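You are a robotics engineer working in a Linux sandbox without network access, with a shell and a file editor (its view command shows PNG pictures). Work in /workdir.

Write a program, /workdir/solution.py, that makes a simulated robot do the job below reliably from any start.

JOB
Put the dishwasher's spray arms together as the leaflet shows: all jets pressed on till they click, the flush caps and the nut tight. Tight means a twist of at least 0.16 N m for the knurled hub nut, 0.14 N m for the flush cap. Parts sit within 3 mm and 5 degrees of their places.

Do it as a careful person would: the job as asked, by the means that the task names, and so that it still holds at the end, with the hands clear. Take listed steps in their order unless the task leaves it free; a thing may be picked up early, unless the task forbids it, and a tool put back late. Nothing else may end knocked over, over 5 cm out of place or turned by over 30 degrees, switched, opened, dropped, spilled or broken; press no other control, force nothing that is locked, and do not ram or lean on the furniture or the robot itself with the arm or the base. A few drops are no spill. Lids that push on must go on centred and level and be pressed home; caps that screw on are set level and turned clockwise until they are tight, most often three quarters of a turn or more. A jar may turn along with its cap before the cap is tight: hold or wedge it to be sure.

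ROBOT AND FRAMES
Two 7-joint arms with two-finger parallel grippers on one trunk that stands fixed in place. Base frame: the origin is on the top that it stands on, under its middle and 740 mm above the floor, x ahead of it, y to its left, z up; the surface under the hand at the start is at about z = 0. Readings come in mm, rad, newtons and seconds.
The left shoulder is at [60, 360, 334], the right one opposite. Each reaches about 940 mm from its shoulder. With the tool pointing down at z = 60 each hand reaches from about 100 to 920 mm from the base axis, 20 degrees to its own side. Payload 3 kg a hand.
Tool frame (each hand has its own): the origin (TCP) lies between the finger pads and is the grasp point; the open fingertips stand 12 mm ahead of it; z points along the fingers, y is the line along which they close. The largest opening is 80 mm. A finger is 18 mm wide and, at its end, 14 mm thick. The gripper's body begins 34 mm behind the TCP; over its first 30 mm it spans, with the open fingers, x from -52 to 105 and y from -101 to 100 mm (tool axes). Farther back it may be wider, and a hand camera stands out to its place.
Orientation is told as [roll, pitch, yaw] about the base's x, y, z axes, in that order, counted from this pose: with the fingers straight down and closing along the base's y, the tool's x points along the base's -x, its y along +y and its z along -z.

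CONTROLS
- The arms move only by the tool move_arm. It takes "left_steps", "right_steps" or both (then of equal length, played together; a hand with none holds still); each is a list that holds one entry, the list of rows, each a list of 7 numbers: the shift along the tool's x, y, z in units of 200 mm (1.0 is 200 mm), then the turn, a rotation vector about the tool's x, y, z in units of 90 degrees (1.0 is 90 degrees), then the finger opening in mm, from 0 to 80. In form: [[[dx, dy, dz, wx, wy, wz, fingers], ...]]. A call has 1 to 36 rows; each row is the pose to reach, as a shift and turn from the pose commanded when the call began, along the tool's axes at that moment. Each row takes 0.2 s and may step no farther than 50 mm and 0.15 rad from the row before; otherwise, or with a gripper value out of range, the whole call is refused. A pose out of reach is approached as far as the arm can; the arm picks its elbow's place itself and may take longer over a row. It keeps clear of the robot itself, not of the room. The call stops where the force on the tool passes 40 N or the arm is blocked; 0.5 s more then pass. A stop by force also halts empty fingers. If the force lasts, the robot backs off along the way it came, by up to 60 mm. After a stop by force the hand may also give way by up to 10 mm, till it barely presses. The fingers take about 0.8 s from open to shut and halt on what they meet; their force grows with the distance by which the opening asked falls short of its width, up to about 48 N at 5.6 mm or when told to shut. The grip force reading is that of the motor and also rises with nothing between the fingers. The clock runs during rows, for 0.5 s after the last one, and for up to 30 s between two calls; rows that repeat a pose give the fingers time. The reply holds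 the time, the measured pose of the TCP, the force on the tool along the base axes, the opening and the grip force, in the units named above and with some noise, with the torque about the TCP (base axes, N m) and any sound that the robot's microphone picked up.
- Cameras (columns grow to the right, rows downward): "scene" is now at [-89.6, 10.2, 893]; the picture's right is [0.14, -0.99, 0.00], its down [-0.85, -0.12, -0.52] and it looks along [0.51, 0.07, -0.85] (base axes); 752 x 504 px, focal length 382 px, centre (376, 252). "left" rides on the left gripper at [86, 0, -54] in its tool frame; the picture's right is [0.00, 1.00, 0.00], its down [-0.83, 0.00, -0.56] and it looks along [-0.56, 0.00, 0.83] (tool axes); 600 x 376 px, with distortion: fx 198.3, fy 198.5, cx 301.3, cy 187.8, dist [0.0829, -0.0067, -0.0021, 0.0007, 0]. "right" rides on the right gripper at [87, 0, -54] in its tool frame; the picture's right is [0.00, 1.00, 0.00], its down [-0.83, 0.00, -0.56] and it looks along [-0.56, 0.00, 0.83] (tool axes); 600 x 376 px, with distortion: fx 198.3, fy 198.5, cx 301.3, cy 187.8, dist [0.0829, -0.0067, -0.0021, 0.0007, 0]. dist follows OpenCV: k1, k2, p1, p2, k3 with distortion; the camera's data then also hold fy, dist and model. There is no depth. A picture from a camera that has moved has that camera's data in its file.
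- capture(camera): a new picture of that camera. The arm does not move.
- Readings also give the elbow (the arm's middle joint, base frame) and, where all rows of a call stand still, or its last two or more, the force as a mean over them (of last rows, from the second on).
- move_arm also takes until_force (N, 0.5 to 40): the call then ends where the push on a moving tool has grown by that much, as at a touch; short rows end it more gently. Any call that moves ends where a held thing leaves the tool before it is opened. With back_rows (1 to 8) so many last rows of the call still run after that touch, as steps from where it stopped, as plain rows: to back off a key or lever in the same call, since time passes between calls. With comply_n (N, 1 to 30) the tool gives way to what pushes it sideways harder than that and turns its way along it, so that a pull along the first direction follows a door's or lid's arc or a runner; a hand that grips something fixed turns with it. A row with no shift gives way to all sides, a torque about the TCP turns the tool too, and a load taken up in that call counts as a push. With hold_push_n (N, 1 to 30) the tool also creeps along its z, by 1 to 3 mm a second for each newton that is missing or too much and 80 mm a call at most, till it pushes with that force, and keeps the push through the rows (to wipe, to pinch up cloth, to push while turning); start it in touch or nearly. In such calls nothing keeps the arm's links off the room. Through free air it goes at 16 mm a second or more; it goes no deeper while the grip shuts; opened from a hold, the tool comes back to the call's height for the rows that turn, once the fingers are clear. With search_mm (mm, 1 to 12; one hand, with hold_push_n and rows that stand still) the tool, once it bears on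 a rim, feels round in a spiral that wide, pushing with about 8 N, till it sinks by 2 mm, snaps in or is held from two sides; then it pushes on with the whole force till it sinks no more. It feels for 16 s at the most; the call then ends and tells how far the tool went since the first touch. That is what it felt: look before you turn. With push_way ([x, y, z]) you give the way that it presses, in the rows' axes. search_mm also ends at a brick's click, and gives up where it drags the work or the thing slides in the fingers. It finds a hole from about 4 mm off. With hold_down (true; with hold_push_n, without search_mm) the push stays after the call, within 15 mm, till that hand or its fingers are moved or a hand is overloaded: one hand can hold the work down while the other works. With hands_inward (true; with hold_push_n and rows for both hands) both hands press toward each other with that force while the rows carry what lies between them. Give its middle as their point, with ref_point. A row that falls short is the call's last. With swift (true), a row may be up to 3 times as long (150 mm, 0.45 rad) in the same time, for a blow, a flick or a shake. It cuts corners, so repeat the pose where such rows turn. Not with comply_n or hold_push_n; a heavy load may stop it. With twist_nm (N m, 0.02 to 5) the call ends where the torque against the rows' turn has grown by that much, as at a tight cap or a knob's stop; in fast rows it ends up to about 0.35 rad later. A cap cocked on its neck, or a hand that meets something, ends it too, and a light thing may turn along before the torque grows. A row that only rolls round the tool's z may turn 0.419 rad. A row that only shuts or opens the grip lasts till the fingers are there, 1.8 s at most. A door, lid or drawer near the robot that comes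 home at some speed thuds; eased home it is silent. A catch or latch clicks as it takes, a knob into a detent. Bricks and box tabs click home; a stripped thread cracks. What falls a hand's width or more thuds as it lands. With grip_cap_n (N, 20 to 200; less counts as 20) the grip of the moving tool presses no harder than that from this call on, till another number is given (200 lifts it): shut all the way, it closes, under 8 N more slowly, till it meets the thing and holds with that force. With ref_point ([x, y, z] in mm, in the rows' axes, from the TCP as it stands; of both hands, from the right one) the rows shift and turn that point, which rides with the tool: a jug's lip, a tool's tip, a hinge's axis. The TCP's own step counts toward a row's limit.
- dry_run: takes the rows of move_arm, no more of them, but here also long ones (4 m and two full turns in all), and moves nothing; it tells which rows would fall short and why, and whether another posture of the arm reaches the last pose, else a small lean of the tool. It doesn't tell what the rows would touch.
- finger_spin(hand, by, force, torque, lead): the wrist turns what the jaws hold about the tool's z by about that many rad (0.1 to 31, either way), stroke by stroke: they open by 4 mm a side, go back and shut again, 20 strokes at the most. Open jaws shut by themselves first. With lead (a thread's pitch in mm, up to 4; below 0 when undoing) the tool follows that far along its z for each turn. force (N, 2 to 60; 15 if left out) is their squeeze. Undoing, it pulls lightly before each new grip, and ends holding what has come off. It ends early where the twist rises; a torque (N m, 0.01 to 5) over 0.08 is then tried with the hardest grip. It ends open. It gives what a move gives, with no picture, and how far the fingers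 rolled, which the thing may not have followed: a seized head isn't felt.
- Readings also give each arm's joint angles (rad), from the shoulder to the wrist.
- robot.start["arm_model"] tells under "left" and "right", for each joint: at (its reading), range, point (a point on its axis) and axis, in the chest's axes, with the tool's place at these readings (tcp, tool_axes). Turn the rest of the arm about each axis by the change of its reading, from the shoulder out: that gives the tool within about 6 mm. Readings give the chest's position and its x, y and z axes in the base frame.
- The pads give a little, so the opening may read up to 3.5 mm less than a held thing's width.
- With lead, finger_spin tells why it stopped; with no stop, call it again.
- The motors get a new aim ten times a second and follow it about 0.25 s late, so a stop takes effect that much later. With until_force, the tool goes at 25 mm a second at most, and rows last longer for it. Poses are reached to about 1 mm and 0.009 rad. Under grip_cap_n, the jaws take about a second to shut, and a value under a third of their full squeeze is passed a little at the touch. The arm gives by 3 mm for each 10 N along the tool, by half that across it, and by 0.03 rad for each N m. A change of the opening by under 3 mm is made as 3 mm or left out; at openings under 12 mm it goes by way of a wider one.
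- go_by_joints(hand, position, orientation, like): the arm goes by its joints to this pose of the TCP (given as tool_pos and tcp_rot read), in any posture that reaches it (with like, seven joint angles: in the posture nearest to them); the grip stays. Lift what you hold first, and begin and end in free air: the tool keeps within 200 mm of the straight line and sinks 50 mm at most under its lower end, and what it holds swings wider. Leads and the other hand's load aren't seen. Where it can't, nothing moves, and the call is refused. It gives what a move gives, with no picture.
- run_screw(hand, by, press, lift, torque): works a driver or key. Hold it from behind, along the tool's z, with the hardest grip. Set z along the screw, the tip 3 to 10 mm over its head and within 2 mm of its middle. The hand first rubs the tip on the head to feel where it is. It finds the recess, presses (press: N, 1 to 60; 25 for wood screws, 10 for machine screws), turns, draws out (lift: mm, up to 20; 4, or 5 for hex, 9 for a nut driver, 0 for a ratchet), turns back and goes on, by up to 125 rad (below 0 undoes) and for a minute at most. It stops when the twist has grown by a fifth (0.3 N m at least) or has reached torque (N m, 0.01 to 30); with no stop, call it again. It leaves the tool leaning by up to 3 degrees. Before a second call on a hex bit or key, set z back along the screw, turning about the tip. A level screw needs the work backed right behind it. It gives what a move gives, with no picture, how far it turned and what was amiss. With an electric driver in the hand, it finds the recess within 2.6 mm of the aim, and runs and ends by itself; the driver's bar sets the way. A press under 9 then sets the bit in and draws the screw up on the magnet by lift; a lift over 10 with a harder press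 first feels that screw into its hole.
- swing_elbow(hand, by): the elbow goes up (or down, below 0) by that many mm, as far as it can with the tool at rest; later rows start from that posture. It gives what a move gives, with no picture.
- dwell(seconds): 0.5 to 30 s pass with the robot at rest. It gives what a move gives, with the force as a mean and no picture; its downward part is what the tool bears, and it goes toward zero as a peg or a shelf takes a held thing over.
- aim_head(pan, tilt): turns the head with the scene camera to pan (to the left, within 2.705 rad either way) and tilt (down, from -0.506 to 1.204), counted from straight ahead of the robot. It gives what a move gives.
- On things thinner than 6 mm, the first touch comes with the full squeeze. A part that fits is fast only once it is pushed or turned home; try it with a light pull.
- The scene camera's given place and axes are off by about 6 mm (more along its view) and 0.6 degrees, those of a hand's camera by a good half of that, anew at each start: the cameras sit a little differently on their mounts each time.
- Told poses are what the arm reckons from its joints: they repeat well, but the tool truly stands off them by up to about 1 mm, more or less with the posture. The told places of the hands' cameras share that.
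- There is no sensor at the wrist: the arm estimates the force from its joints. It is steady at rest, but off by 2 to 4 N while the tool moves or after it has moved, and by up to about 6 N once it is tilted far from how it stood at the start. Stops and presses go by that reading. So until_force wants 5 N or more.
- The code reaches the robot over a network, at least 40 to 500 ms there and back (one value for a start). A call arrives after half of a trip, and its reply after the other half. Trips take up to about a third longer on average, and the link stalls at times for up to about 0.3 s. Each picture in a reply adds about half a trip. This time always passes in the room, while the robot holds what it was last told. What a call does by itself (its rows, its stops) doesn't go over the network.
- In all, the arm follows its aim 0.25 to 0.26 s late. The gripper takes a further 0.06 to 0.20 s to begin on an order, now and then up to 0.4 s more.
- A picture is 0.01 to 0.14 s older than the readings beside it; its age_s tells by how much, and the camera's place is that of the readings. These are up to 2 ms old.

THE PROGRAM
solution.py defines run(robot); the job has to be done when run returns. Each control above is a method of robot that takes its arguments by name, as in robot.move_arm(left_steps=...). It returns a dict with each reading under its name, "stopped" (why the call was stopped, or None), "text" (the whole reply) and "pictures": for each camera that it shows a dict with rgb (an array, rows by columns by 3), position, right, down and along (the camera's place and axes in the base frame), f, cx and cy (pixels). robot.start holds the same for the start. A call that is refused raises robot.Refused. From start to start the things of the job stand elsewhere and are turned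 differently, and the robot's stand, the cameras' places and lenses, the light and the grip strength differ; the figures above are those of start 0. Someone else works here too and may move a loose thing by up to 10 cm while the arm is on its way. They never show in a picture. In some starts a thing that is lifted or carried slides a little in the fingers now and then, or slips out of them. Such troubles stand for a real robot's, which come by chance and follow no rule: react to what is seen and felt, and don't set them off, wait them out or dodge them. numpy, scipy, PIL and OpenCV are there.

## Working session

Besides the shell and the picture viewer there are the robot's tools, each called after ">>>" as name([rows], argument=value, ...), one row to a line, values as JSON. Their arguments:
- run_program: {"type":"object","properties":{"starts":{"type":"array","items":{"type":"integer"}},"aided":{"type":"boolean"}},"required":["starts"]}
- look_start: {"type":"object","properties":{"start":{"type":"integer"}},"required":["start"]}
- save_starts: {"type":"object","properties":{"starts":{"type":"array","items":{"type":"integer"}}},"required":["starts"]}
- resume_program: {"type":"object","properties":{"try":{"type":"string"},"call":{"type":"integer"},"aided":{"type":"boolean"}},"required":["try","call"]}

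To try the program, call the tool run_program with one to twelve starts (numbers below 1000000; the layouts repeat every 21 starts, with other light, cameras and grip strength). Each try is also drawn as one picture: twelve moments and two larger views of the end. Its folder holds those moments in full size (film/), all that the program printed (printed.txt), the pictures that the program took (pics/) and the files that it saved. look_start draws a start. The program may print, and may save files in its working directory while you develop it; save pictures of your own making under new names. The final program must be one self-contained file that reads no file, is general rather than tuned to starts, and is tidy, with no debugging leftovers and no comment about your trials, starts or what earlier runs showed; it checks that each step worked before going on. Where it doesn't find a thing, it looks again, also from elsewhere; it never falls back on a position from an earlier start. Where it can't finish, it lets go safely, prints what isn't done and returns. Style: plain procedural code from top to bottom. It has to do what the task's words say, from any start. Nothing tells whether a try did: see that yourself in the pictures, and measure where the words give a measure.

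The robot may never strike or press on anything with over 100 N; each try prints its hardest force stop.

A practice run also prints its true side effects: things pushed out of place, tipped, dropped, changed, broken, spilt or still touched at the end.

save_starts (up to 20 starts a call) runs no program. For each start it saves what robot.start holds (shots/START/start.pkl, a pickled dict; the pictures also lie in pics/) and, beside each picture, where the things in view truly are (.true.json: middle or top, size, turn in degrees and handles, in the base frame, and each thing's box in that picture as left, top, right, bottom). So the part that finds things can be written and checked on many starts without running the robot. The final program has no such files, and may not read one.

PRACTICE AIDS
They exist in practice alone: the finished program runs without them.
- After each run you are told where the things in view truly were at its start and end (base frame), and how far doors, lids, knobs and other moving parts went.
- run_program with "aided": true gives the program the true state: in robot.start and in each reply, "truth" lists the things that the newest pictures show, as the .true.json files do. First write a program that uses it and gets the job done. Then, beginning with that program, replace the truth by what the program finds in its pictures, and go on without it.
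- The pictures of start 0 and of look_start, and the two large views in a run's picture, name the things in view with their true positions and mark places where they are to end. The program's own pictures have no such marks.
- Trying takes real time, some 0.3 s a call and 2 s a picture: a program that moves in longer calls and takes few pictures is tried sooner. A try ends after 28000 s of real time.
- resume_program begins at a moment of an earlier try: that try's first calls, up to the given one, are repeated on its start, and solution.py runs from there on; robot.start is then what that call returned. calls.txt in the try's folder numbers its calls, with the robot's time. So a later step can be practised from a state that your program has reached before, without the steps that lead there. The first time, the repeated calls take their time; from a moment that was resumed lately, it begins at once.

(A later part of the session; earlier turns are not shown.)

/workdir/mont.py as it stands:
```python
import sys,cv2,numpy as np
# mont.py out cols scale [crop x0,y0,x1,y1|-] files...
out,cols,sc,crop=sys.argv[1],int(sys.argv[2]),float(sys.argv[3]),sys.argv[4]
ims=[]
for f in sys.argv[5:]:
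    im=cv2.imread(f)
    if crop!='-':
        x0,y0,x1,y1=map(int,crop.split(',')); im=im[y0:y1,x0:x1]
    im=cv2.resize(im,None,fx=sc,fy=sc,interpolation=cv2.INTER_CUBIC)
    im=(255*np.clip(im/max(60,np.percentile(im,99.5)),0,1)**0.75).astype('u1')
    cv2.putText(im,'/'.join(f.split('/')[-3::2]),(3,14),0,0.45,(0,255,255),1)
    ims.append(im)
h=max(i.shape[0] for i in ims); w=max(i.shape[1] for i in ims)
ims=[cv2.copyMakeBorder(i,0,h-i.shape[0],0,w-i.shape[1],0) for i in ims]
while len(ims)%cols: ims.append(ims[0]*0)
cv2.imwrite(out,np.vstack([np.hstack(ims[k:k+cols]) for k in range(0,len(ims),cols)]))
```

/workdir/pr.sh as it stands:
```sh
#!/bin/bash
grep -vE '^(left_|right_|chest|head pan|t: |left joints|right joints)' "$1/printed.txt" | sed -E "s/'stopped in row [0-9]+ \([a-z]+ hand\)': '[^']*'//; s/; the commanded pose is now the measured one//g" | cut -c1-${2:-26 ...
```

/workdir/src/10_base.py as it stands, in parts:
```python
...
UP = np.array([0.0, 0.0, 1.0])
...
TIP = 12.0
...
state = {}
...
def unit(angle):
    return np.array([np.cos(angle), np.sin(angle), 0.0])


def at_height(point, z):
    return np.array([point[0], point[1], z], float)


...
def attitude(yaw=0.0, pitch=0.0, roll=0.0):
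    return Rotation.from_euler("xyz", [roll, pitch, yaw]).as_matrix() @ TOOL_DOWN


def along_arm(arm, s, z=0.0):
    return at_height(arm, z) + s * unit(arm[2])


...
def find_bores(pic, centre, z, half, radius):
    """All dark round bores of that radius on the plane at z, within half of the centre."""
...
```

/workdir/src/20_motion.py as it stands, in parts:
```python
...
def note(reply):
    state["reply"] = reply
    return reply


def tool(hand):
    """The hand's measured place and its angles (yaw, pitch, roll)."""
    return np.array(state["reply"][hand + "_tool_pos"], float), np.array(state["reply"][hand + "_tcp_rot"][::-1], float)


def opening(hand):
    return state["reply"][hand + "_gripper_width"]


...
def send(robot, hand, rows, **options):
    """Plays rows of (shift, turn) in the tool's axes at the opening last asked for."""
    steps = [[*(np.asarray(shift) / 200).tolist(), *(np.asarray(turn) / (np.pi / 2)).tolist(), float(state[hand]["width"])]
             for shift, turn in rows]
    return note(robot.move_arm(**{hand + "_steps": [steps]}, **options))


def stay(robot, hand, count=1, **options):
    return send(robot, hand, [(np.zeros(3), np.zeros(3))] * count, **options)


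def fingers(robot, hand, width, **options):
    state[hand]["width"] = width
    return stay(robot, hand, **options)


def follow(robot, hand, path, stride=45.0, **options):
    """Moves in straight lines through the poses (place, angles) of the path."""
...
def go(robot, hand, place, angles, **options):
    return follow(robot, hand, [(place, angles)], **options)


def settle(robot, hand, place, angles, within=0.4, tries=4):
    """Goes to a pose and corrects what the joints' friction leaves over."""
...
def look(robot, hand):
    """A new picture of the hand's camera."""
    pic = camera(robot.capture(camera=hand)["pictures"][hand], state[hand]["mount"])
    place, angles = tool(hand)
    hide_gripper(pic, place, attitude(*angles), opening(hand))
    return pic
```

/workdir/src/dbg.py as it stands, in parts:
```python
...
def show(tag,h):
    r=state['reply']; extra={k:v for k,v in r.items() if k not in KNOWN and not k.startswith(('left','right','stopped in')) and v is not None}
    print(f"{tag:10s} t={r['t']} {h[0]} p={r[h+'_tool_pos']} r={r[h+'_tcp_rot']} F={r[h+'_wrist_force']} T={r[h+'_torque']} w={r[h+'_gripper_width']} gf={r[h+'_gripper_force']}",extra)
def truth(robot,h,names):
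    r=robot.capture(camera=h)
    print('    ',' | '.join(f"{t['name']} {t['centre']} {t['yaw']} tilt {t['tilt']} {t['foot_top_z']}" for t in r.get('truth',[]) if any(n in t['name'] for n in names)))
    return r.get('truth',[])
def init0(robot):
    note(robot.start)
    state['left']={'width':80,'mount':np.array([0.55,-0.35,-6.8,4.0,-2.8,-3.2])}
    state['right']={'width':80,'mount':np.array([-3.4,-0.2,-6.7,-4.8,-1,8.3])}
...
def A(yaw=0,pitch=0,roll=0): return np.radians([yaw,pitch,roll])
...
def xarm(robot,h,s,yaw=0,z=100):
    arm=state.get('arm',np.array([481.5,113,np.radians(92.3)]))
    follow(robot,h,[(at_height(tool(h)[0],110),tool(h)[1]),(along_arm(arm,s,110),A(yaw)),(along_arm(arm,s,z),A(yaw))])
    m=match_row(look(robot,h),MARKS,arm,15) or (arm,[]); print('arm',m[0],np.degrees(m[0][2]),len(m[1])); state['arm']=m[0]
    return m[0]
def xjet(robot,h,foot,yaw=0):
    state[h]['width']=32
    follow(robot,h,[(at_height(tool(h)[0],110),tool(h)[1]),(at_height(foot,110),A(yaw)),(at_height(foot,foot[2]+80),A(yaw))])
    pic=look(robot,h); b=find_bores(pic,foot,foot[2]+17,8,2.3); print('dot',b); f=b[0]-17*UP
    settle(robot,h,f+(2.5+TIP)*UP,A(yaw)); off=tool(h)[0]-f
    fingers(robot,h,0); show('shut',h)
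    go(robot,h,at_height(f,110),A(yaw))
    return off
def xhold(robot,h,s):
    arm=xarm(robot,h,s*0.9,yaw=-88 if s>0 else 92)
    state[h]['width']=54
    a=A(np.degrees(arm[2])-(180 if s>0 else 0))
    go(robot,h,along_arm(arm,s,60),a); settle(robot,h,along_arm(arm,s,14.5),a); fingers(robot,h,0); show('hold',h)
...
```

```bash
cd /workdir; cat src/10_base.py src/20_motion.py src/dbg.py > solution.py; cat >> solution.py <<'EOF'
def dry(robot,h,place,angles):
    p,a=tool(h); ax=attitude(*a)
    row=[*(ax.T@(np.array(place)-p)/200).tolist(),*(Rotation.from_matrix(ax.T@attitude(*angles)).as_rotvec()/(np.pi/2)).tolist(),float(state[h]['width'])]
    r=robot.dry_run(**{h+'_steps':[[row]]}); print('DRY',h,np.round(place),r['text'][:600].replace('\n',' / '))
def rn(s,z): 
    arm=state['arm']; return at_height(arm,z)+s*unit(arm[2]-np.pi/2)
def run(robot):
    init0(robot); R='right'; L='left'
    state['arm']=np.array([482.5,108,np.radians(92.3)])
    state[R]['width']=0
    go(robot,R,[480,-150,150],A())
    for foot,s,name in (([567.8,529.8,4],-72,'white'),([584,314,0],72,'white'),([510.2,527.7,4],-124,'red'),([346.7,455,4],124,'red')):
        off=xjet(robot,L,np.array(foot,float))
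        xarm(robot,L,0,z=125)
        go(robot,L,rn(s,125),A())
        b=find_bores(look(robot,L),rn(s,55.5),55.5,8,2.8); print('nipple',b,rn(s,55.5)); n=b[0]
        top=65 if s==124 else 55.5
        st=rn(-np.sign(s)*129,top+TIP+0.3)
        go(robot,R,st+[0,-200,45],A())
        dry(robot,R,st+[0,0,30],A())
        follow(robot,R,[(st+[0,0,30],A()),(st+[0,0,4],A())]); settle(robot,R,st,A(),within=0.8,tries=2); show('stop',R); print('err',tool(R)[0]-st, state['reply']['right_elbow'])
        tg=n+[off[0],0,off[2]+2]
        dry(robot,L,tg,A())
        settle(robot,L,tg,A()); show('over',L); print('err',tool(L)[0]-tg, state['reply']['left_elbow'])
        if np.linalg.norm(tool(L)[0]-tg)<2:
            stay(robot,L,12,hold_push_n=28,search_mm=3); show('search',L); show('holder',R); print(state['reply']['left_mean force'])
            truth(robot,L,['arm',name])
        else:
            robot.capture(camera='scene'); return
        fingers(robot,L,32); go(robot,L,at_height(tool(L)[0],125),A()); truth(robot,L,['arm',name])
        follow(robot,R,[(st+[0,0,45],A()),(st+[0,-200,45],A())])
EOF
```

```text
(no output)
```

>>> resume_program(try="005_start0", call=162, aided=true)

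```text
start 0: the program ran to its end; ended at 628 s after 67 calls; force stops 6, the hardest at 58 N; side effects: sa tip0 is still touched; picture: runs/010_start0/film.png
truly, at the start (base frame, mm): wash arm middle [482.0, 114.0, 34.0], turned -88.0 degrees; hub seal middle [365.0, -265.0, 14.0], turned -89.0 degrees; rinse arm middle [476.0, -186.0, 15.0], turned -89.0 degrees; bearing washer middle [419.0, -264.0, 14.0], turned -89.0 degrees; knurled hub nut middle [477.0, -263.0, 11.0], turned -89.0 degrees; blue wash jet middle [338.0, 523.0, 13.0], turned -88.0 degrees; blue wash jet middle [350.0, 369.0, 9.0], turned 54.0 degrees; blue wash jet middle [396.0, 525.0, 13.0], turned -88.0 degrees; blue wash jet middle [502.0, 450.0, 13.0], turned 107.0 degrees; blue wash jet middle [453.0, 527.0, 13.0], turned -88.0 degrees; blue wash jet middle [519.0, 371.0, 9.0], turned -4.0 degrees; flush cap middle [537.0, -263.0, 11.0], turned -89.0 degrees; flush cap middle [595.0, -262.0, 11.0], turned -89.0 degrees; red rinse jet middle [510.0, 529.0, 13.0], turned -88.0 degrees; white rinse jet middle [584.0, 314.0, 9.0], turned 49.0 degrees; white rinse jet middle [568.0, 531.0, 13.0], turned -88.0 degrees
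truly, at the end (base frame, mm): wash arm middle [480.0, 108.0, 34.0], turned -89.0 degrees; rinse arm middle [480.0, 108.0, 43.0], turned -89.0 degrees; bearing washer middle [480.0, 108.0, 50.0], turned -89.0 degrees; knurled hub nut middle [480.0, 108.0, 60.0], turned 18.0 degrees; blue wash jet middle [338.0, 523.0, 13.0], turned -88.0 degrees; blue wash jet middle [350.0, 369.0, 9.0], turned 54.0 degrees; blue wash jet middle [396.0, 525.0, 13.0], turned -88.0 degrees; blue wash jet middle [502.0, 450.0, 13.0], turned 107.0 degrees; blue wash jet middle [453.0, 527.0, 13.0], turned -88.0 degrees; blue wash jet middle [519.0, 371.0, 9.0], turned -4.0 degrees; flush cap middle [485.0, -100.0, 27.0], turned -60.0 degrees; flush cap middle [596.0, -268.0, 11.0], turned -89.0 degrees; red rinse jet middle [377.0, 105.0, 78.0], turned -85.0 degrees; white rinse jet middle [552.0, 109.0, 58.0], turned 49.0 degrees; white rinse jet middle [408.0, 107.0, 58.0], turned -77.0 degrees; red rinse jet middle [347.0, 456.0, 13.0], turned 53.0 degrees
 0.2  0.4 ] [258.8, 281.0, 580.0]
search     t=602.4 l p=[552.7, 107.9, 56.4] r=[0.005, 0.005, -0.009] F=[-4.6, 1.5, 8.6] T=[-0.11, -0.04, 0.03] w=17.2 gf=47.5 {'the left tool went since the first touch': [-0.2, -0.5, -0.8]}
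holder     t=602.4 r p=[351.4, 35.4, 102.1] r=[-0.002, -0.002, 0.0] F=[0.8, -1.4, 1.7] T=[0.37, 0.29, -0.11] w=0.0 gf=36.9 {'the left tool went since the first touch': [-0.2, -0.5, -0.8]}
[-0.85, 0.0, 7.56]
     wash arm [480.0, 108.0, 34.0] -89.0 tilt 0 [0.0, 68.0] | rinse arm [481.0, 108.0, 45.0] -89.0 tilt 7 [18.0, 73.0] | white rinse jet [553.0, 108.0, 51.0] 49.0 tilt 0 [43.0, 60.0] | white rinse jet [411.0, 107.0, 68.0] -77.0 tilt 7 [58.0, 77.0] | spray arm leaflet [740.0, 132.0, 133.0] -93.0 tilt 0 [0.0, 265.0]
     wash arm [480.0, 108.0, 34.0] -89.0 tilt 0 [0.0, 68.0] | rinse arm [480.0, 108.0, 43.0] -89.0 tilt 0 [32.0, 55.0] | white rinse jet [552.0, 109.0, 58.0] 49.0 tilt 0 [49.0, 66.0] | white rinse jet [408.0, 107.0, 58.0] -77.0 tilt 0 [49.0, 66.0] | spray arm leaflet [740.0, 132.0, 133.0] -93.0 tilt 0 [0.0, 265.0]
dot [array([510.1 , 527.36,  21.  ])]
shut       t=612.3 l p=[509.9, 527.4, 18.5] r=[0.0, 0.005, 0.005] F=[-0.7, 0.9, 0.6] T=[-0.21, -0.04, -0.09] w=17.2 gf=48.4 {}
arm [479.05 106.93   1.59] 91.20635020502984 7
nipple [array([355.51, 105.8 ,  55.5 ])] [355.07 104.32  55.5 ]
DRY right [608. 110.  98.] right hand would fall short: row 1 (row 1: the arm would meet the other arm; short by 246.0 mm and 0.157 rad; no clear posture reaches the last pose from here; it does with the tool turned by [0.384, 0.367, 0.0] rad about the base axes)
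stop       t=623.2 r p=[365.6, 38.8, 109.8] r=[0.023, -0.117, 0.131] F=[-12.7, -4.8, 5.1] T=[0.55, -1.11, 0.57] w=0.0 gf=0.1 {'stops so far': '2, the hardest at 55 N'}
err [-242.42  -70.84   42.  ] [262.0, -322.9, 587.9]
DRY left [355. 106.  72.] left hand would fall short: row 1 (row 1: the arm would meet the other arm; short by 67.0 mm and 0.052 rad; no clear posture reaches the last pose from here; it does with the tool turned by [-0.524, 0.0, -0.017] rad about the base axes)
over       t=627.5 l p=[376.6, 104.7, 83.7] r=[-0.046, 0.18, 0.037] F=[-0.2, 0.5, 0.2] T=[-0.1, 0.06, -0.06] w=17.2 gf=47.6 {'stopped': 'stopped in row 3 (right hand): the force on the tool passed its limit at 46 N (the readings are from after the stop) (hand on the other arm); the commanded pose is now the measured one', 'stops so far': '6, the hardest at 58 N'}
err [21.29 -1.1  11.6 ] [235.0, 381.9, 609.1]
```

```bash
cd /workdir; ./pr.sh runs/010_start0 420
```

```text
dot [array([567.64, 529.53,  21.  ])]
shut       t=532.2 l p=[567.7, 529.5, 18.1] r=[-0.002, 0.007, 0.0] F=[-0.4, -0.2, 0.3] T=[-0.05, -0.03, -0.09] w=17.2 gf=48.2 {}
arm [481.56 106.89   1.6 ] 91.7959984689259 7
nipple [array([409.92, 104.23,  55.5 ])] [409.6  104.64  55.5 ]
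DRY right [610. 111.  98.] every row is in reach
stop       t=544.8 r p=[610.2, 110.9, 67.5] r=[0.002, -0.002, 0.001] F=[-0.2, -0.4, 2.9] T=[0.09, -0.09, -0.05] w=0.0 gf=36.4 {}
err [-0.3  -0.04 -0.3 ] [359.9, -263.9, 422.0]
DRY left [410. 104.  71.] every row is in reach
over       t=545.8 l p=[409.8, 104.6, 71.6] r=[0.003, 0.002, 0.002] F=[-1.3, -0.8, 0.6] T=[-0.06, -0.12, -0.16] w=16.8 gf=47.9 {}
err [-0.07  0.37  0.2 ] [194.0, 282.0, 620.9]
search     t=563.7 l p=[407.5, 103.1, 62.2] r=[-0.002, -0.005, -0.002] F=[4.2, -3.1, 6.5] T=[0.12, -0.07, -0.05] w=16.8 gf=47.7 {'the left tool went since the first touch': [-2.2, -1.2, -0.2]}
holder     t=563.7 r p=[609.7, 110.1, 68.8] r=[0.002, -0.002, 0.001] F=[-0.9, -1.6, 5.4] T=[0.12, 0.05, -0.01] w=0.0 gf=36.8 {'the left tool went since the first touch': [-2.2, -1.2, -0.2]}
[-0.9, 0.24, 7.71]
     wash arm [482.0, 106.0, 34.0] -87.0 tilt 0 [0.0, 68.0] | rinse arm [481.0, 106.0, 43.0] -87.0 tilt 1 [31.0, 56.0] | white rinse jet [584.0, 314.0, 9.0] 49.0 tilt 0 [0.0, 17.0] | white rinse jet [408.0, 103.0, 57.0] -75.0 tilt 1 [48.0, 65.0]
     wash arm [482.0, 106.0, 34.0] -87.0 tilt 0 [0.0, 68.0] | rinse arm [481.0, 106.0, 43.0] -87.0 tilt 0 [32.0, 55.0] | white rinse jet [584.0, 314.0, 9.0] 49.0 tilt 0 [0.0, 17.0] | white rinse jet [409.0, 103.0, 58.0] -75.0 tilt 0 [49.0, 66.0]
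dot [array([583.14, 312.97,  17.  ])]
shut       t=572.7 l p=[583.1, 312.7, 14.0] r=[0.0, 0.003, -0.005] F=[-0.8, -0.8, 0.3] T=[-0.01, -0.05, -0.06] w=17.2 gf=48.1 {}
arm [480.4  105.32   1.62] 92.70080109591419 7
nipple [array([551.72, 108.4 ,  55.5 ])] [552.32 108.71  55.5 ]
DRY right [352.  99.  98.] right hand would fall short: row 1 (row 1: the arm would meet the other arm; short by 64.0 mm and 0.0 rad; no clear posture reaches the last pose from here; it does with the tool turned by [0.192, -0.192, 0.0] rad about the base axes)
stop       t=582.9 r p=[351.4, 35.4, 102.0] r=[-0.002, -0.002, 0.0] F=[0.9, -1.4, 1.7] T=[0.38, 0.29, -0.13] w=0.0 gf=37.0 {}
err [ -0.15 -63.84  34.2 ] [274.9, -328.8, 578.0]
DRY left [552. 108.  71.] every row is in reach
over       t=583.9 l p=[551.8, 108.6, 71.8] r=[0.003, 0.0, 0.0] F=[-0.9, -0.9, 0.9] T=[0.0, -0.1, 0.0] w=17.2 gf=47.7 {}
err [0.02 0.2  0.4 ] [258.8, 281.0, 580.0]
search     t=602.4 l p=[552.7, 107.9, 56.4] r=[0.005, 0.005, -0.009] F=[-4.6, 1.5, 8.6] T=[-0.11, -0.04, 0.03] w=17.2 gf=47.5 {'the left tool went since the first touch': [-0.2, -0.5, -0.8]}
holder     t=602.4 r p=[351.4, 35.4, 102.1] r=[-0.002, -0.002, 0.0] F=[0.8, -1.4, 1.7] T=[0.37, 0.29, -0.11] w=0.0 gf=36.9 {'the left tool went since the first touch': [-0.2, -0.5, -0.8]}
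[-0.85, 0.0, 7.56]
     wash arm [480.0, 108.0, 34.0] -89.0 tilt 0 [0.0, 68.0] | rinse arm [481.0, 108.0, 45.0] -89.0 tilt 7 [18.0, 73.0] | white rinse jet [553.0, 108.0, 51.0] 49.0 tilt 0 [43.0, 60.0] | white rinse jet [411.0, 107.0, 68.0] -77.0 tilt 7 [58.0, 77.0] | spray arm leaflet [740.0, 132.0, 133.0] -93.0 tilt 0 [0.0, 265.0]
     wash arm [480.0, 108.0, 34.0] -89.0 tilt 0 [0.0, 68.0] | rinse arm [480.0, 108.0, 43.0] -89.0 tilt 0 [32.0, 55.0] | white rinse jet [552.0, 109.0, 58.0] 49.0 tilt 0 [49.0, 66.0] | white rinse jet [408.0, 107.0, 58.0] -77.0 tilt 0 [49.0, 66.0] | spray arm leaflet [740.0, 132.0, 133.0] -93.0 tilt 0 [0.0, 265.0]
dot [array([510.1 , 527.36,  21.  ])]
shut       t=612.3 l p=[509.9, 527.4, 18.5] r=[0.0, 0.005, 0.005] F=[-0.7, 0.9, 0.6] T=[-0.21, -0.04, -0.09] w=17.2 gf=48.4 {}
arm [479.05 106.93   1.59] 91.20635020502984 7
nipple [array([355.51, 105.8 ,  55.5 ])] [355.07 104.32  55.5 ]
DRY right [608. 110.  98.] right hand would fall short: row 1 (row 1: the arm would meet the other arm; short by 246.0 mm and 0.157 rad; no clear posture reaches the last pose from here; it does with the tool turned by [0.384, 0.367, 0.0] rad about the base axes)
stop       t=623.2 r p=[365.6, 38.8, 109.8] r=[0.023, -0.117, 0.131] F=[-12.7, -4.8, 5.1] T=[0.55, -1.11, 0.57] w=0.0 gf=0.1 {'stops so far': '2, the hardest at 55 N'}
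err [-242.42  -70.84   42.  ] [262.0, -322.9, 587.9]
DRY left [355. 106.  72.] left hand would fall short: row 1 (row 1: the arm would meet the other arm; short by 67.0 mm and 0.052 rad; no clear posture reaches the last pose from here; it does with the tool turned by [-0.524, 0.0, -0.017] rad about the base axes)
over       t=627.5 l p=[376.6, 104.7, 83.7] r=[-0.046, 0.18, 0.037] F=[-0.2, 0.5, 0.2] T=[-0.1, 0.06, -0.06] w=17.2 gf=47.6 {'stopped': 'stopped in row 3 (right hand): the force on the tool passed its limit at 46 N (the readings are from after the stop) (hand on the other arm)', 'stops so far': '6, the hardest at 58 N'}
err [21.29 -1.1  11.6 ] [235.0, 381.9, 609.1]
```

```bash
cd /workdir; cat leafpos.py | head -50; python3 leafpos.py 2>&1 | tail -n 30; ls runs/005_start0/pics | head -80; ls runs/010_start0/pics
```

```text
from lib0 import *
ims=[]
for i in range(20):
    p=load(f'shots/{i}/pics/000_scene.png')
    X,Y=np.meshgrid(np.arange(760,240,-2.),np.arange(640,-560,-2.),indexing='ij')
    m=proj(p,np.stack([X,Y,0*X],-1)).astype('f4')
    im=cv2.remap(p['rgb'],m[...,0],m[...,1],cv2.INTER_CUBIC)[:,:,::-1].copy()
    im=np.clip(im*(220/np.percentile(im,90)),0,255).astype('u1')
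    for x in (600,650,700): cv2.line(im,(0,(760-x)//2),(600,(760-x)//2),(0,0,255),1)
    cv2.putText(im,str(i),(3,250),0,0.6,(0,255,255),2)
    ims.append(im)
ims.append(ims[0]*0)
cv2.imwrite('v/a.png',np.vstack([np.hstack(ims[k:k+3]) for k in range(0,21,3)]))
000_left.json
000_left.png
000_right.json
000_right.png
000_scene.json
000_scene.png
004_right.json
004_right.png
011_right.json
011_right.png
014_right.json
014_right.png
016_right.json
016_right.png
019_right.json
019_right.png
030_right.json
030_right.png
033_right.json
033_right.png
036_right.json
036_right.png
039_right.json
039_right.png
042_right.json
042_right.png
045_right.json
045_right.png
048_right.json
048_right.png
052_right.json
052_right.png
059_right.json
059_right.png
061_right.json
061_right.png
063_right.json
063_right.png
069_right.json
069_right.png
071_right.json
071_right.png
073_right.json
073_right.png
076_right.json
076_right.png
079_right.json
079_right.png
085_right.json
085_right.png
087_right.json
087_right.png
090_right.json
090_right.png
092_right.json
092_right.png
094_right.json
094_right.png
096_right.json
096_right.png
099_right.json
099_right.png
101_right.json
101_right.png
106_right.json
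106_right.png
108_right.json
108_right.png
110_right.json
110_right.png
113_right.json
113_right.png
119_right.json
119_right.png
121_right.json
121_right.png
124_right.json
124_right.png
126_right.json
126_right.png
196_left.json
196_left.png
203_left.json
203_left.png
205_left.json
205_left.png
214_left.json
214_left.png
217_left.json
217_left.png
220_left.json
220_left.png
225_left.json
225_left.png
227_left.json
227_left.png
237_left.json
237_left.png
240_left.json
240_left.png
243_left.json
243_left.png
249_left.json
249_left.png
251_left.json
251_left.png
262_scene.json
262_scene.png
```

View /workdir/runs/010_start0/film.png

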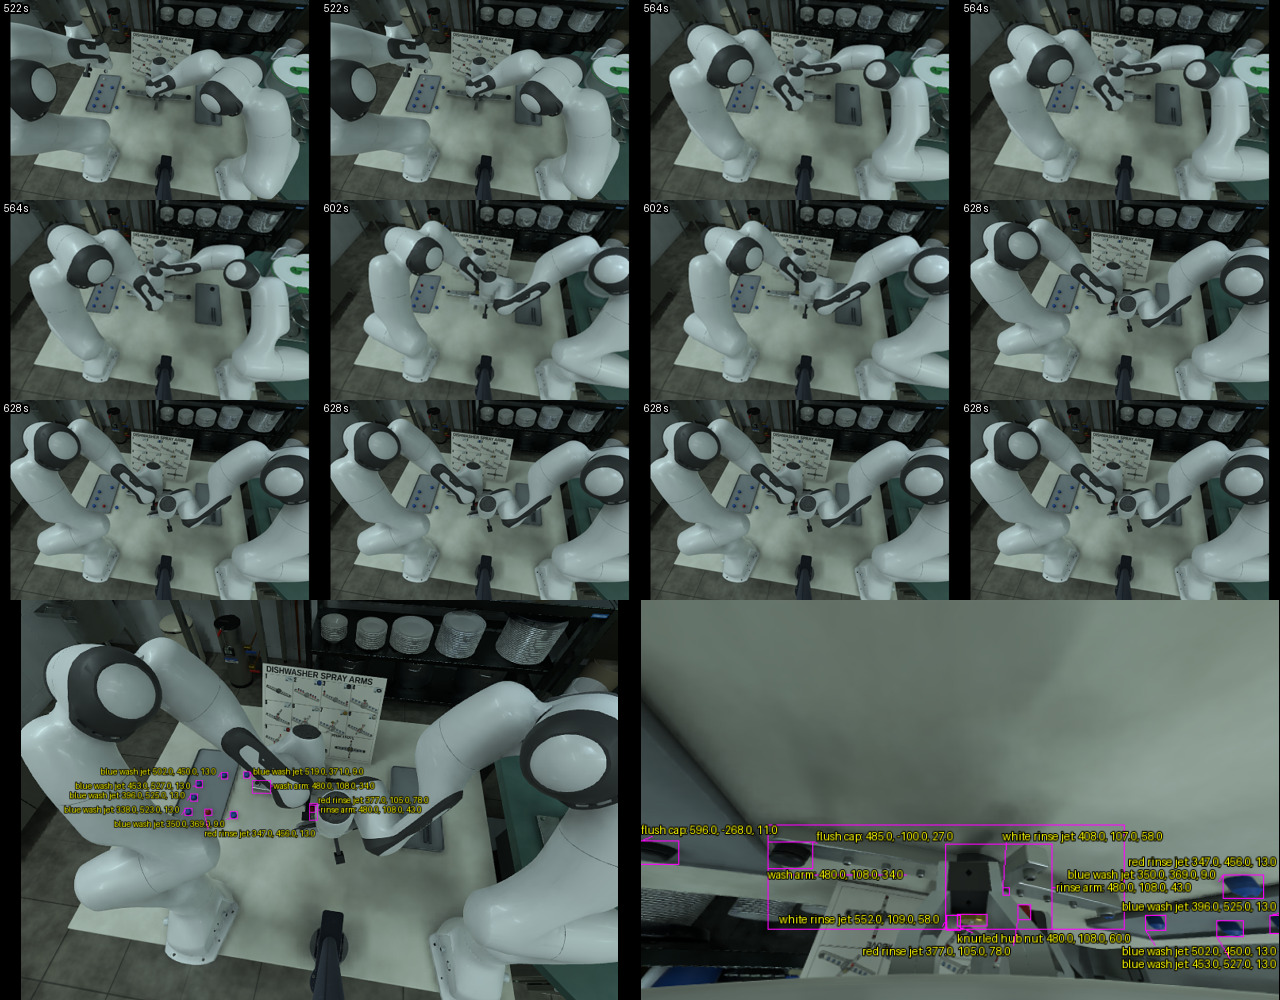

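View /workdir/v/a.png

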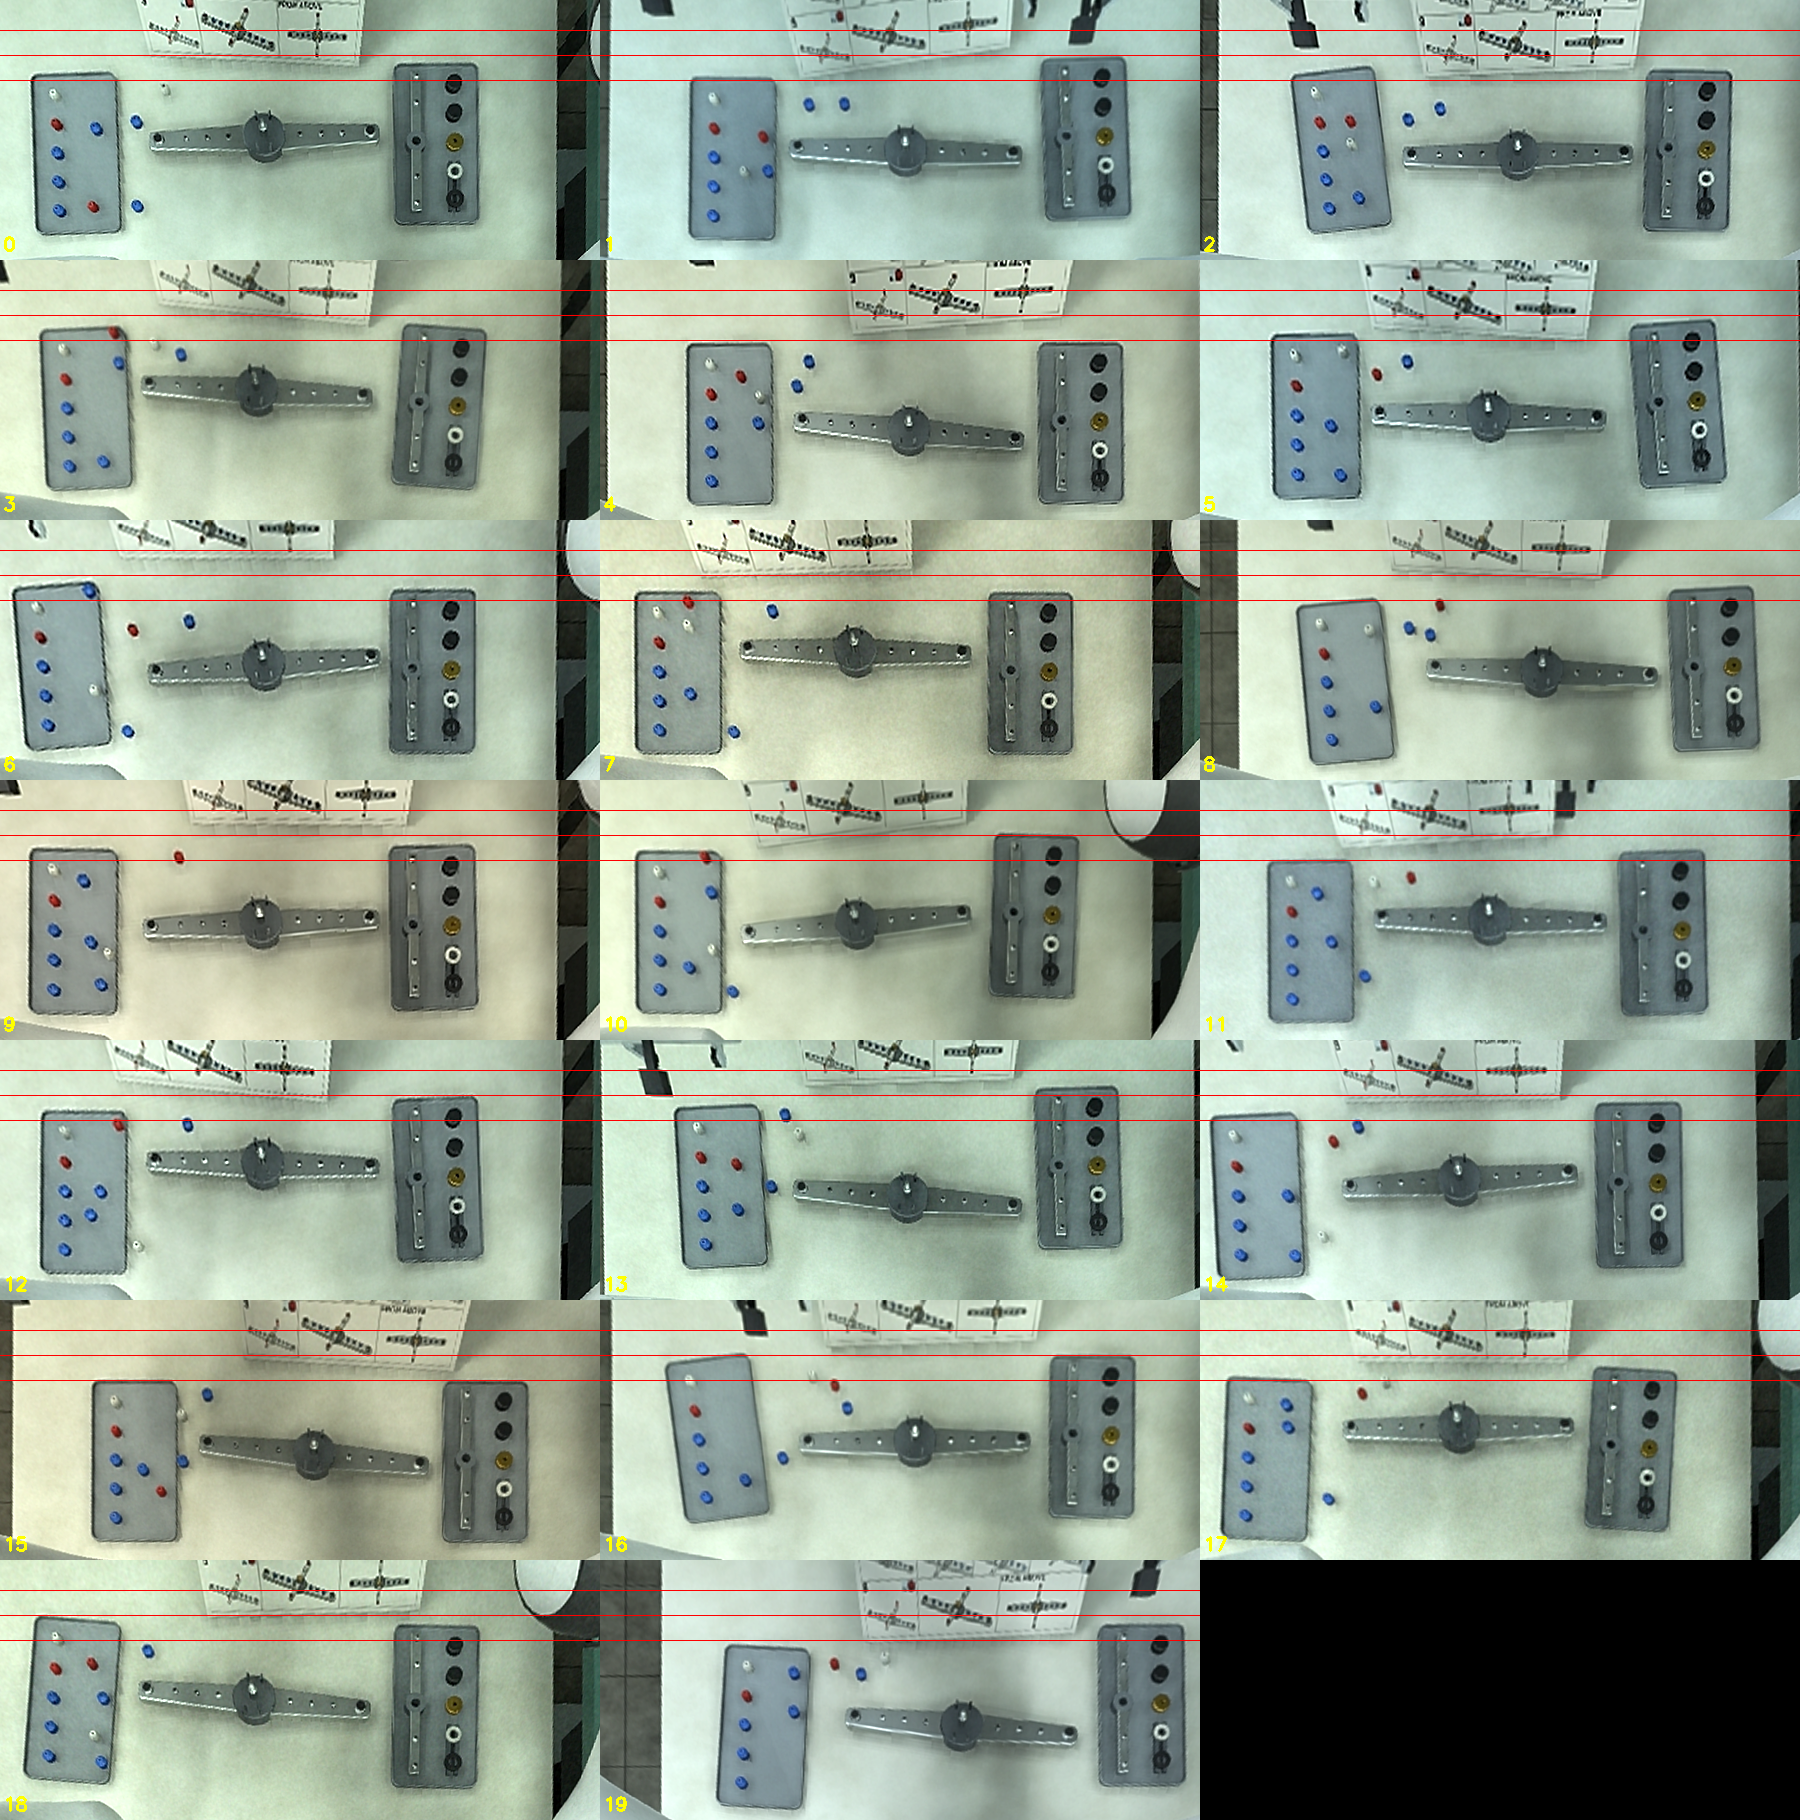

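```bash
cd /workdir; python3 mont.py v/b.png 4 1.6 180,150,420,376 runs/010_start0/pics/{196,203,205,214,217,220,225,227,237,240,243,249}_left.png; python3 mont.py v/c.png 5 1.5 200,150,400,376 runs/005_start0/pics/{004,011,014,016,019,030,033,036,039,042,045,048,052,059,061}_right.png
```

```text
(no output)
```

View /workdir/v/b.png

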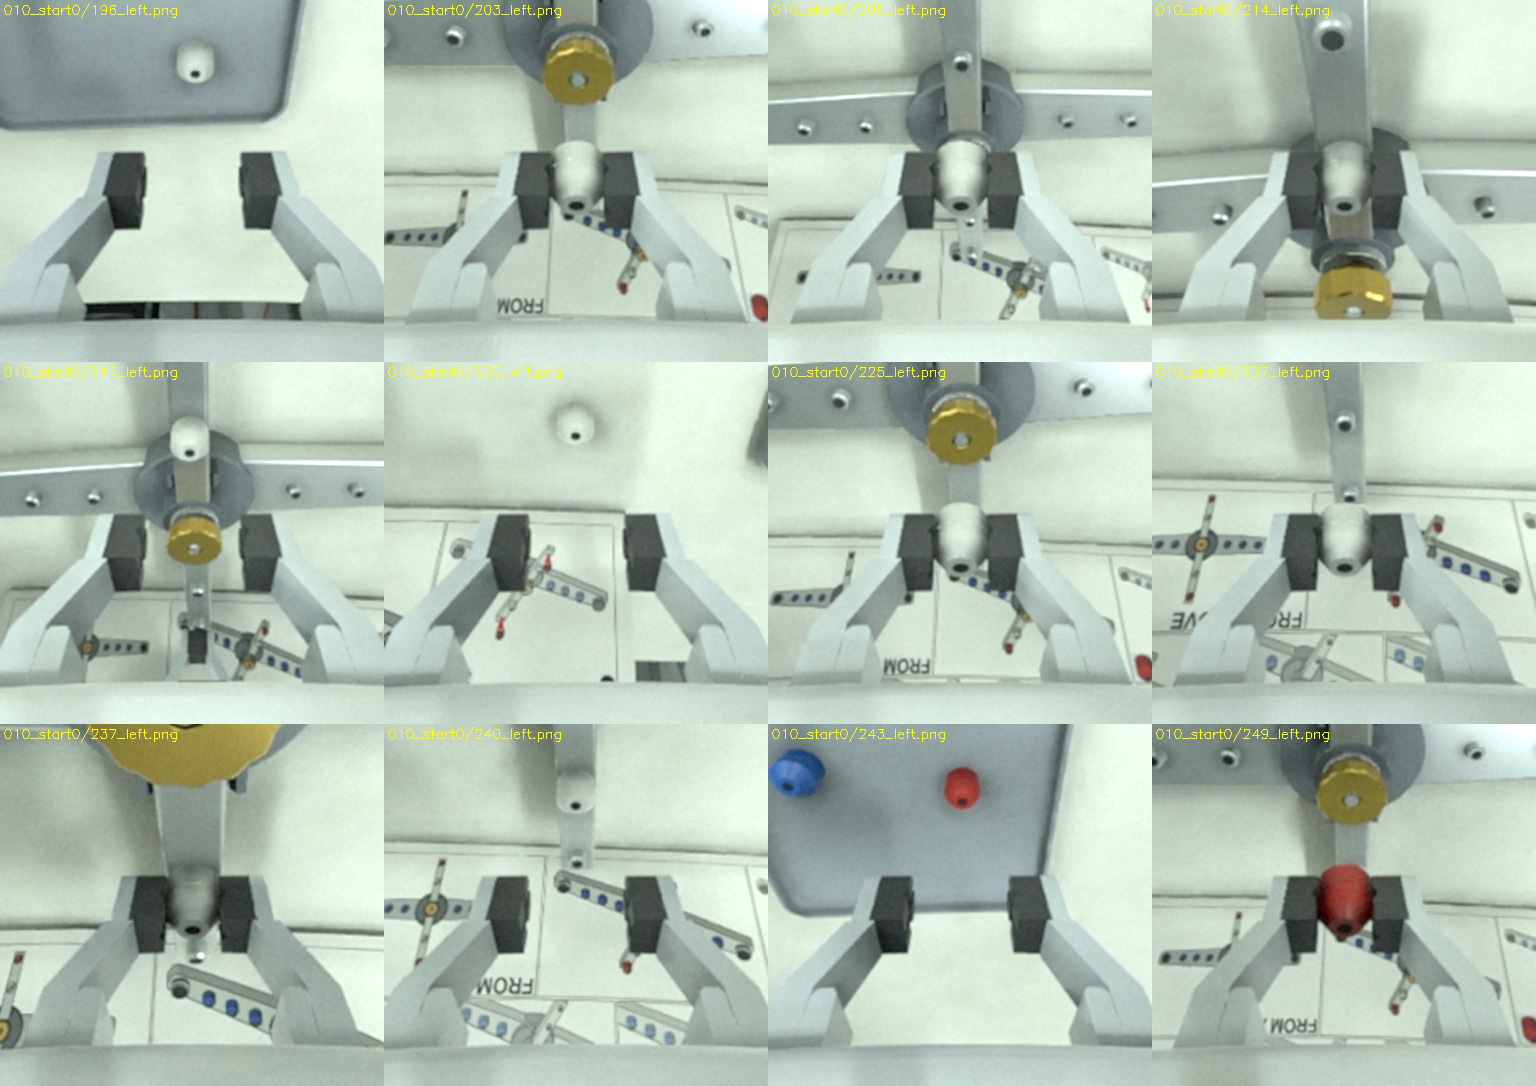

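```bash
cd /workdir; cat src/10_base.py src/20_motion.py src/dbg.py > solution.py; cat >> solution.py <<'EOF'
def dry(robot,h,place,angles):
    p,a=tool(h); ax=attitude(*a)
    row=[*(ax.T@(np.array(place)-p)/200).tolist(),*(Rotation.from_matrix(ax.T@attitude(*angles)).as_rotvec()/(np.pi/2)).tolist(),float(state[h]['width'])]
    r=robot.dry_run(**{h+'_steps':[[row]]}); print('DRY',h,np.round(place),r['text'][:600].replace('\n',' / ')); return 'every row' in r['text']
def rn(s,z): 
    arm=state['arm']; return at_height(arm,z)+s*unit(arm[2]-np.pi/2)
def both(robot,dl,dr):
    st={}
    for h,d in (('left',dl),('right',dr)):
        ax=attitude(*tool(h)[1]); st[h+'_steps']=[[[*(ax.T@np.array([0,0,-d])/200).tolist(),0,0,0,float(state[h]['width'])]]]
    return note(robot.move_arm(**st))
def roll(robot,h,by,per=0.41,**kw):
    n=int(np.ceil(abs(by)/per)); return send(robot,h,[(np.zeros(3),[0,0,by*k/n]) for k in range(1,n+1)],**kw)
def xjet2(robot,h,foot,tip):
    state[h]['width']=32
    follow(robot,h,[(at_height(tool(h)[0],125),tool(h)[1]),(at_height(foot,110),A()),(at_height(foot,foot[2]+80),A())])
    pic=look(robot,h); b=find_bores(pic,foot,foot[2]+17,8,2.3); print('dot',b); f=b[0]-17*UP
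    settle(robot,h,f+(tip+TIP)*UP,A()); off=tool(h)[0]-f
    fingers(robot,h,0); show('shut',h); look(robot,h)
    go(robot,h,at_height(f,110),A()); show('lifted',h); truth(robot,h,['rinse jet'])
    return off
def run(robot):
    init0(robot); R='right'; L='left'
    state['arm']=np.array([482.5,108,np.radians(92.3)])
    go(robot,R,[480,-100,150],A())
    xhold(robot,L,208); truth(robot,L,['wash arm'])
    arm=xarm(robot,R,0,z=110)
    state[R]['width']=44
    settle(robot,R,at_height(arm,53+3+12),A())
    roll(robot,R,-2.6); show('back',R); print(state['reply']['right_joint angles'])
    fingers(robot,R,0); show('shut',R)
    roll(robot,R,2.6,twist_nm=0.4); show('stroke',R); truth(robot,R,['nut','wash arm'])
    for i in range(5):
        roll(robot,R,0.1,per=0.05); show('creep',R)
    truth(robot,R,['nut','wash arm'])
    fingers(robot,R,44); show('open',R)
    go(robot,R,at_height(tool(R)[0],120),tool(R)[1])
    go(robot,R,along_arm(arm,-208,120),A(90))
    settle(robot,R,along_arm(arm,-208,20+3+12),A(90)); show('at cap',R)
    fingers(robot,R,0); show('shut',R)
    roll(robot,R,1.2,twist_nm=0.4); show('stroke',R); truth(robot,R,['cap'])
    for i in range(5):
        roll(robot,R,0.1,per=0.05); show('creep',R)
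    fingers(robot,R,44); show('open',R); truth(robot,R,['cap'])
    go(robot,R,at_height(tool(R)[0],130),tool(R)[1])
    fingers(robot,L,54); go(robot,L,at_height(tool(L)[0],125),tool(L)[1])
    state[R]['width']=0
    lean=np.array([0,0,0.45]); edge=np.array([0,-7.4,-16.9])
    go(robot,R,[480,-150,130],lean)
    for foot,s,name,tip in (([567.8,529.8,4],-72,'white',7.5),([584,314,0],72,'white',11.5),([510.2,527.7,4],124,'red',2.5),([346.7,455,4],-124,'red',5)):
        off=xjet2(robot,L,np.array(foot,float),tip)
        if opening(L)<8: continue
        xarm(robot,L,0,z=125)
        go(robot,L,rn(s,125),A())
        b=find_bores(look(robot,L),rn(s,55.5),55.5,8,2.8); print('nipple',b,rn(s,55.5)); n=b[0]
        top=65 if s==-124 else 55.5
        st=rn(-np.sign(s)*126,top+0.3)-edge
        go(robot,R,st+[0,-250,40],lean)
        if not dry(robot,R,st+[0,0,20],lean): return
        follow(robot,R,[(st+[0,0,20],lean),(st+[0,0,3],lean)]); settle(robot,R,st,lean,within=0.8,tries=2); show('stop',R); print('err',tool(R)[0]-st, state['reply']['right_elbow'])
        tg=n+[off[0],0,off[2]+2]
        if not dry(robot,L,tg,A()): return
        settle(robot,L,tg,A()); show('over',L); print('err',tool(L)[0]-tg, state['reply']['left_elbow'])
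        robot.capture(camera='scene'); truth(robot,R,['arm',name])
        send(robot,L,[([0,0,k],np.zeros(3)) for k in (3,6,8)],until_force=5); show('down',L); print('foot',tool(L)[0][2]-off[2])
        if s==72:
            fingers(robot,L,28); go(robot,L,at_height(tool(L)[0],66+TIP+4),A()); truth(robot,L,['arm',name]); fingers(robot,L,0); both(robot,3,0)
        for i in range(10):
            r=both(robot,1.3,1.3*abs(s)/126); print('  L',r['left_tool_pos'],r['left_wrist_force'],'R',r['right_tool_pos'],r['right_wrist_force'],r.get('heard'),r['stopped'])
            if r.get('heard') or r['stopped']: break
        truth(robot,L,['arm',name])
        both(robot,-1.3*i,-1.3*i*abs(s)/126)
        if s!=72: fingers(robot,L,28)
        go(robot,L,at_height(tool(L)[0],125),A())
        follow(robot,R,[(st+[0,0,40],lean),(st+[0,-250,40],lean)]); truth(robot,L,['arm',name])
    go(robot,L,[400,400,200],A())
    go(robot,R,[400,-60,200],A()); robot.capture(camera='scene')
    go(robot,R,[400,-60,200],A(90)); robot.capture(camera='scene')
    go(robot,L,[400,250,200],A(90)); look(robot,L)
EOF
```

```text
(no output)
```

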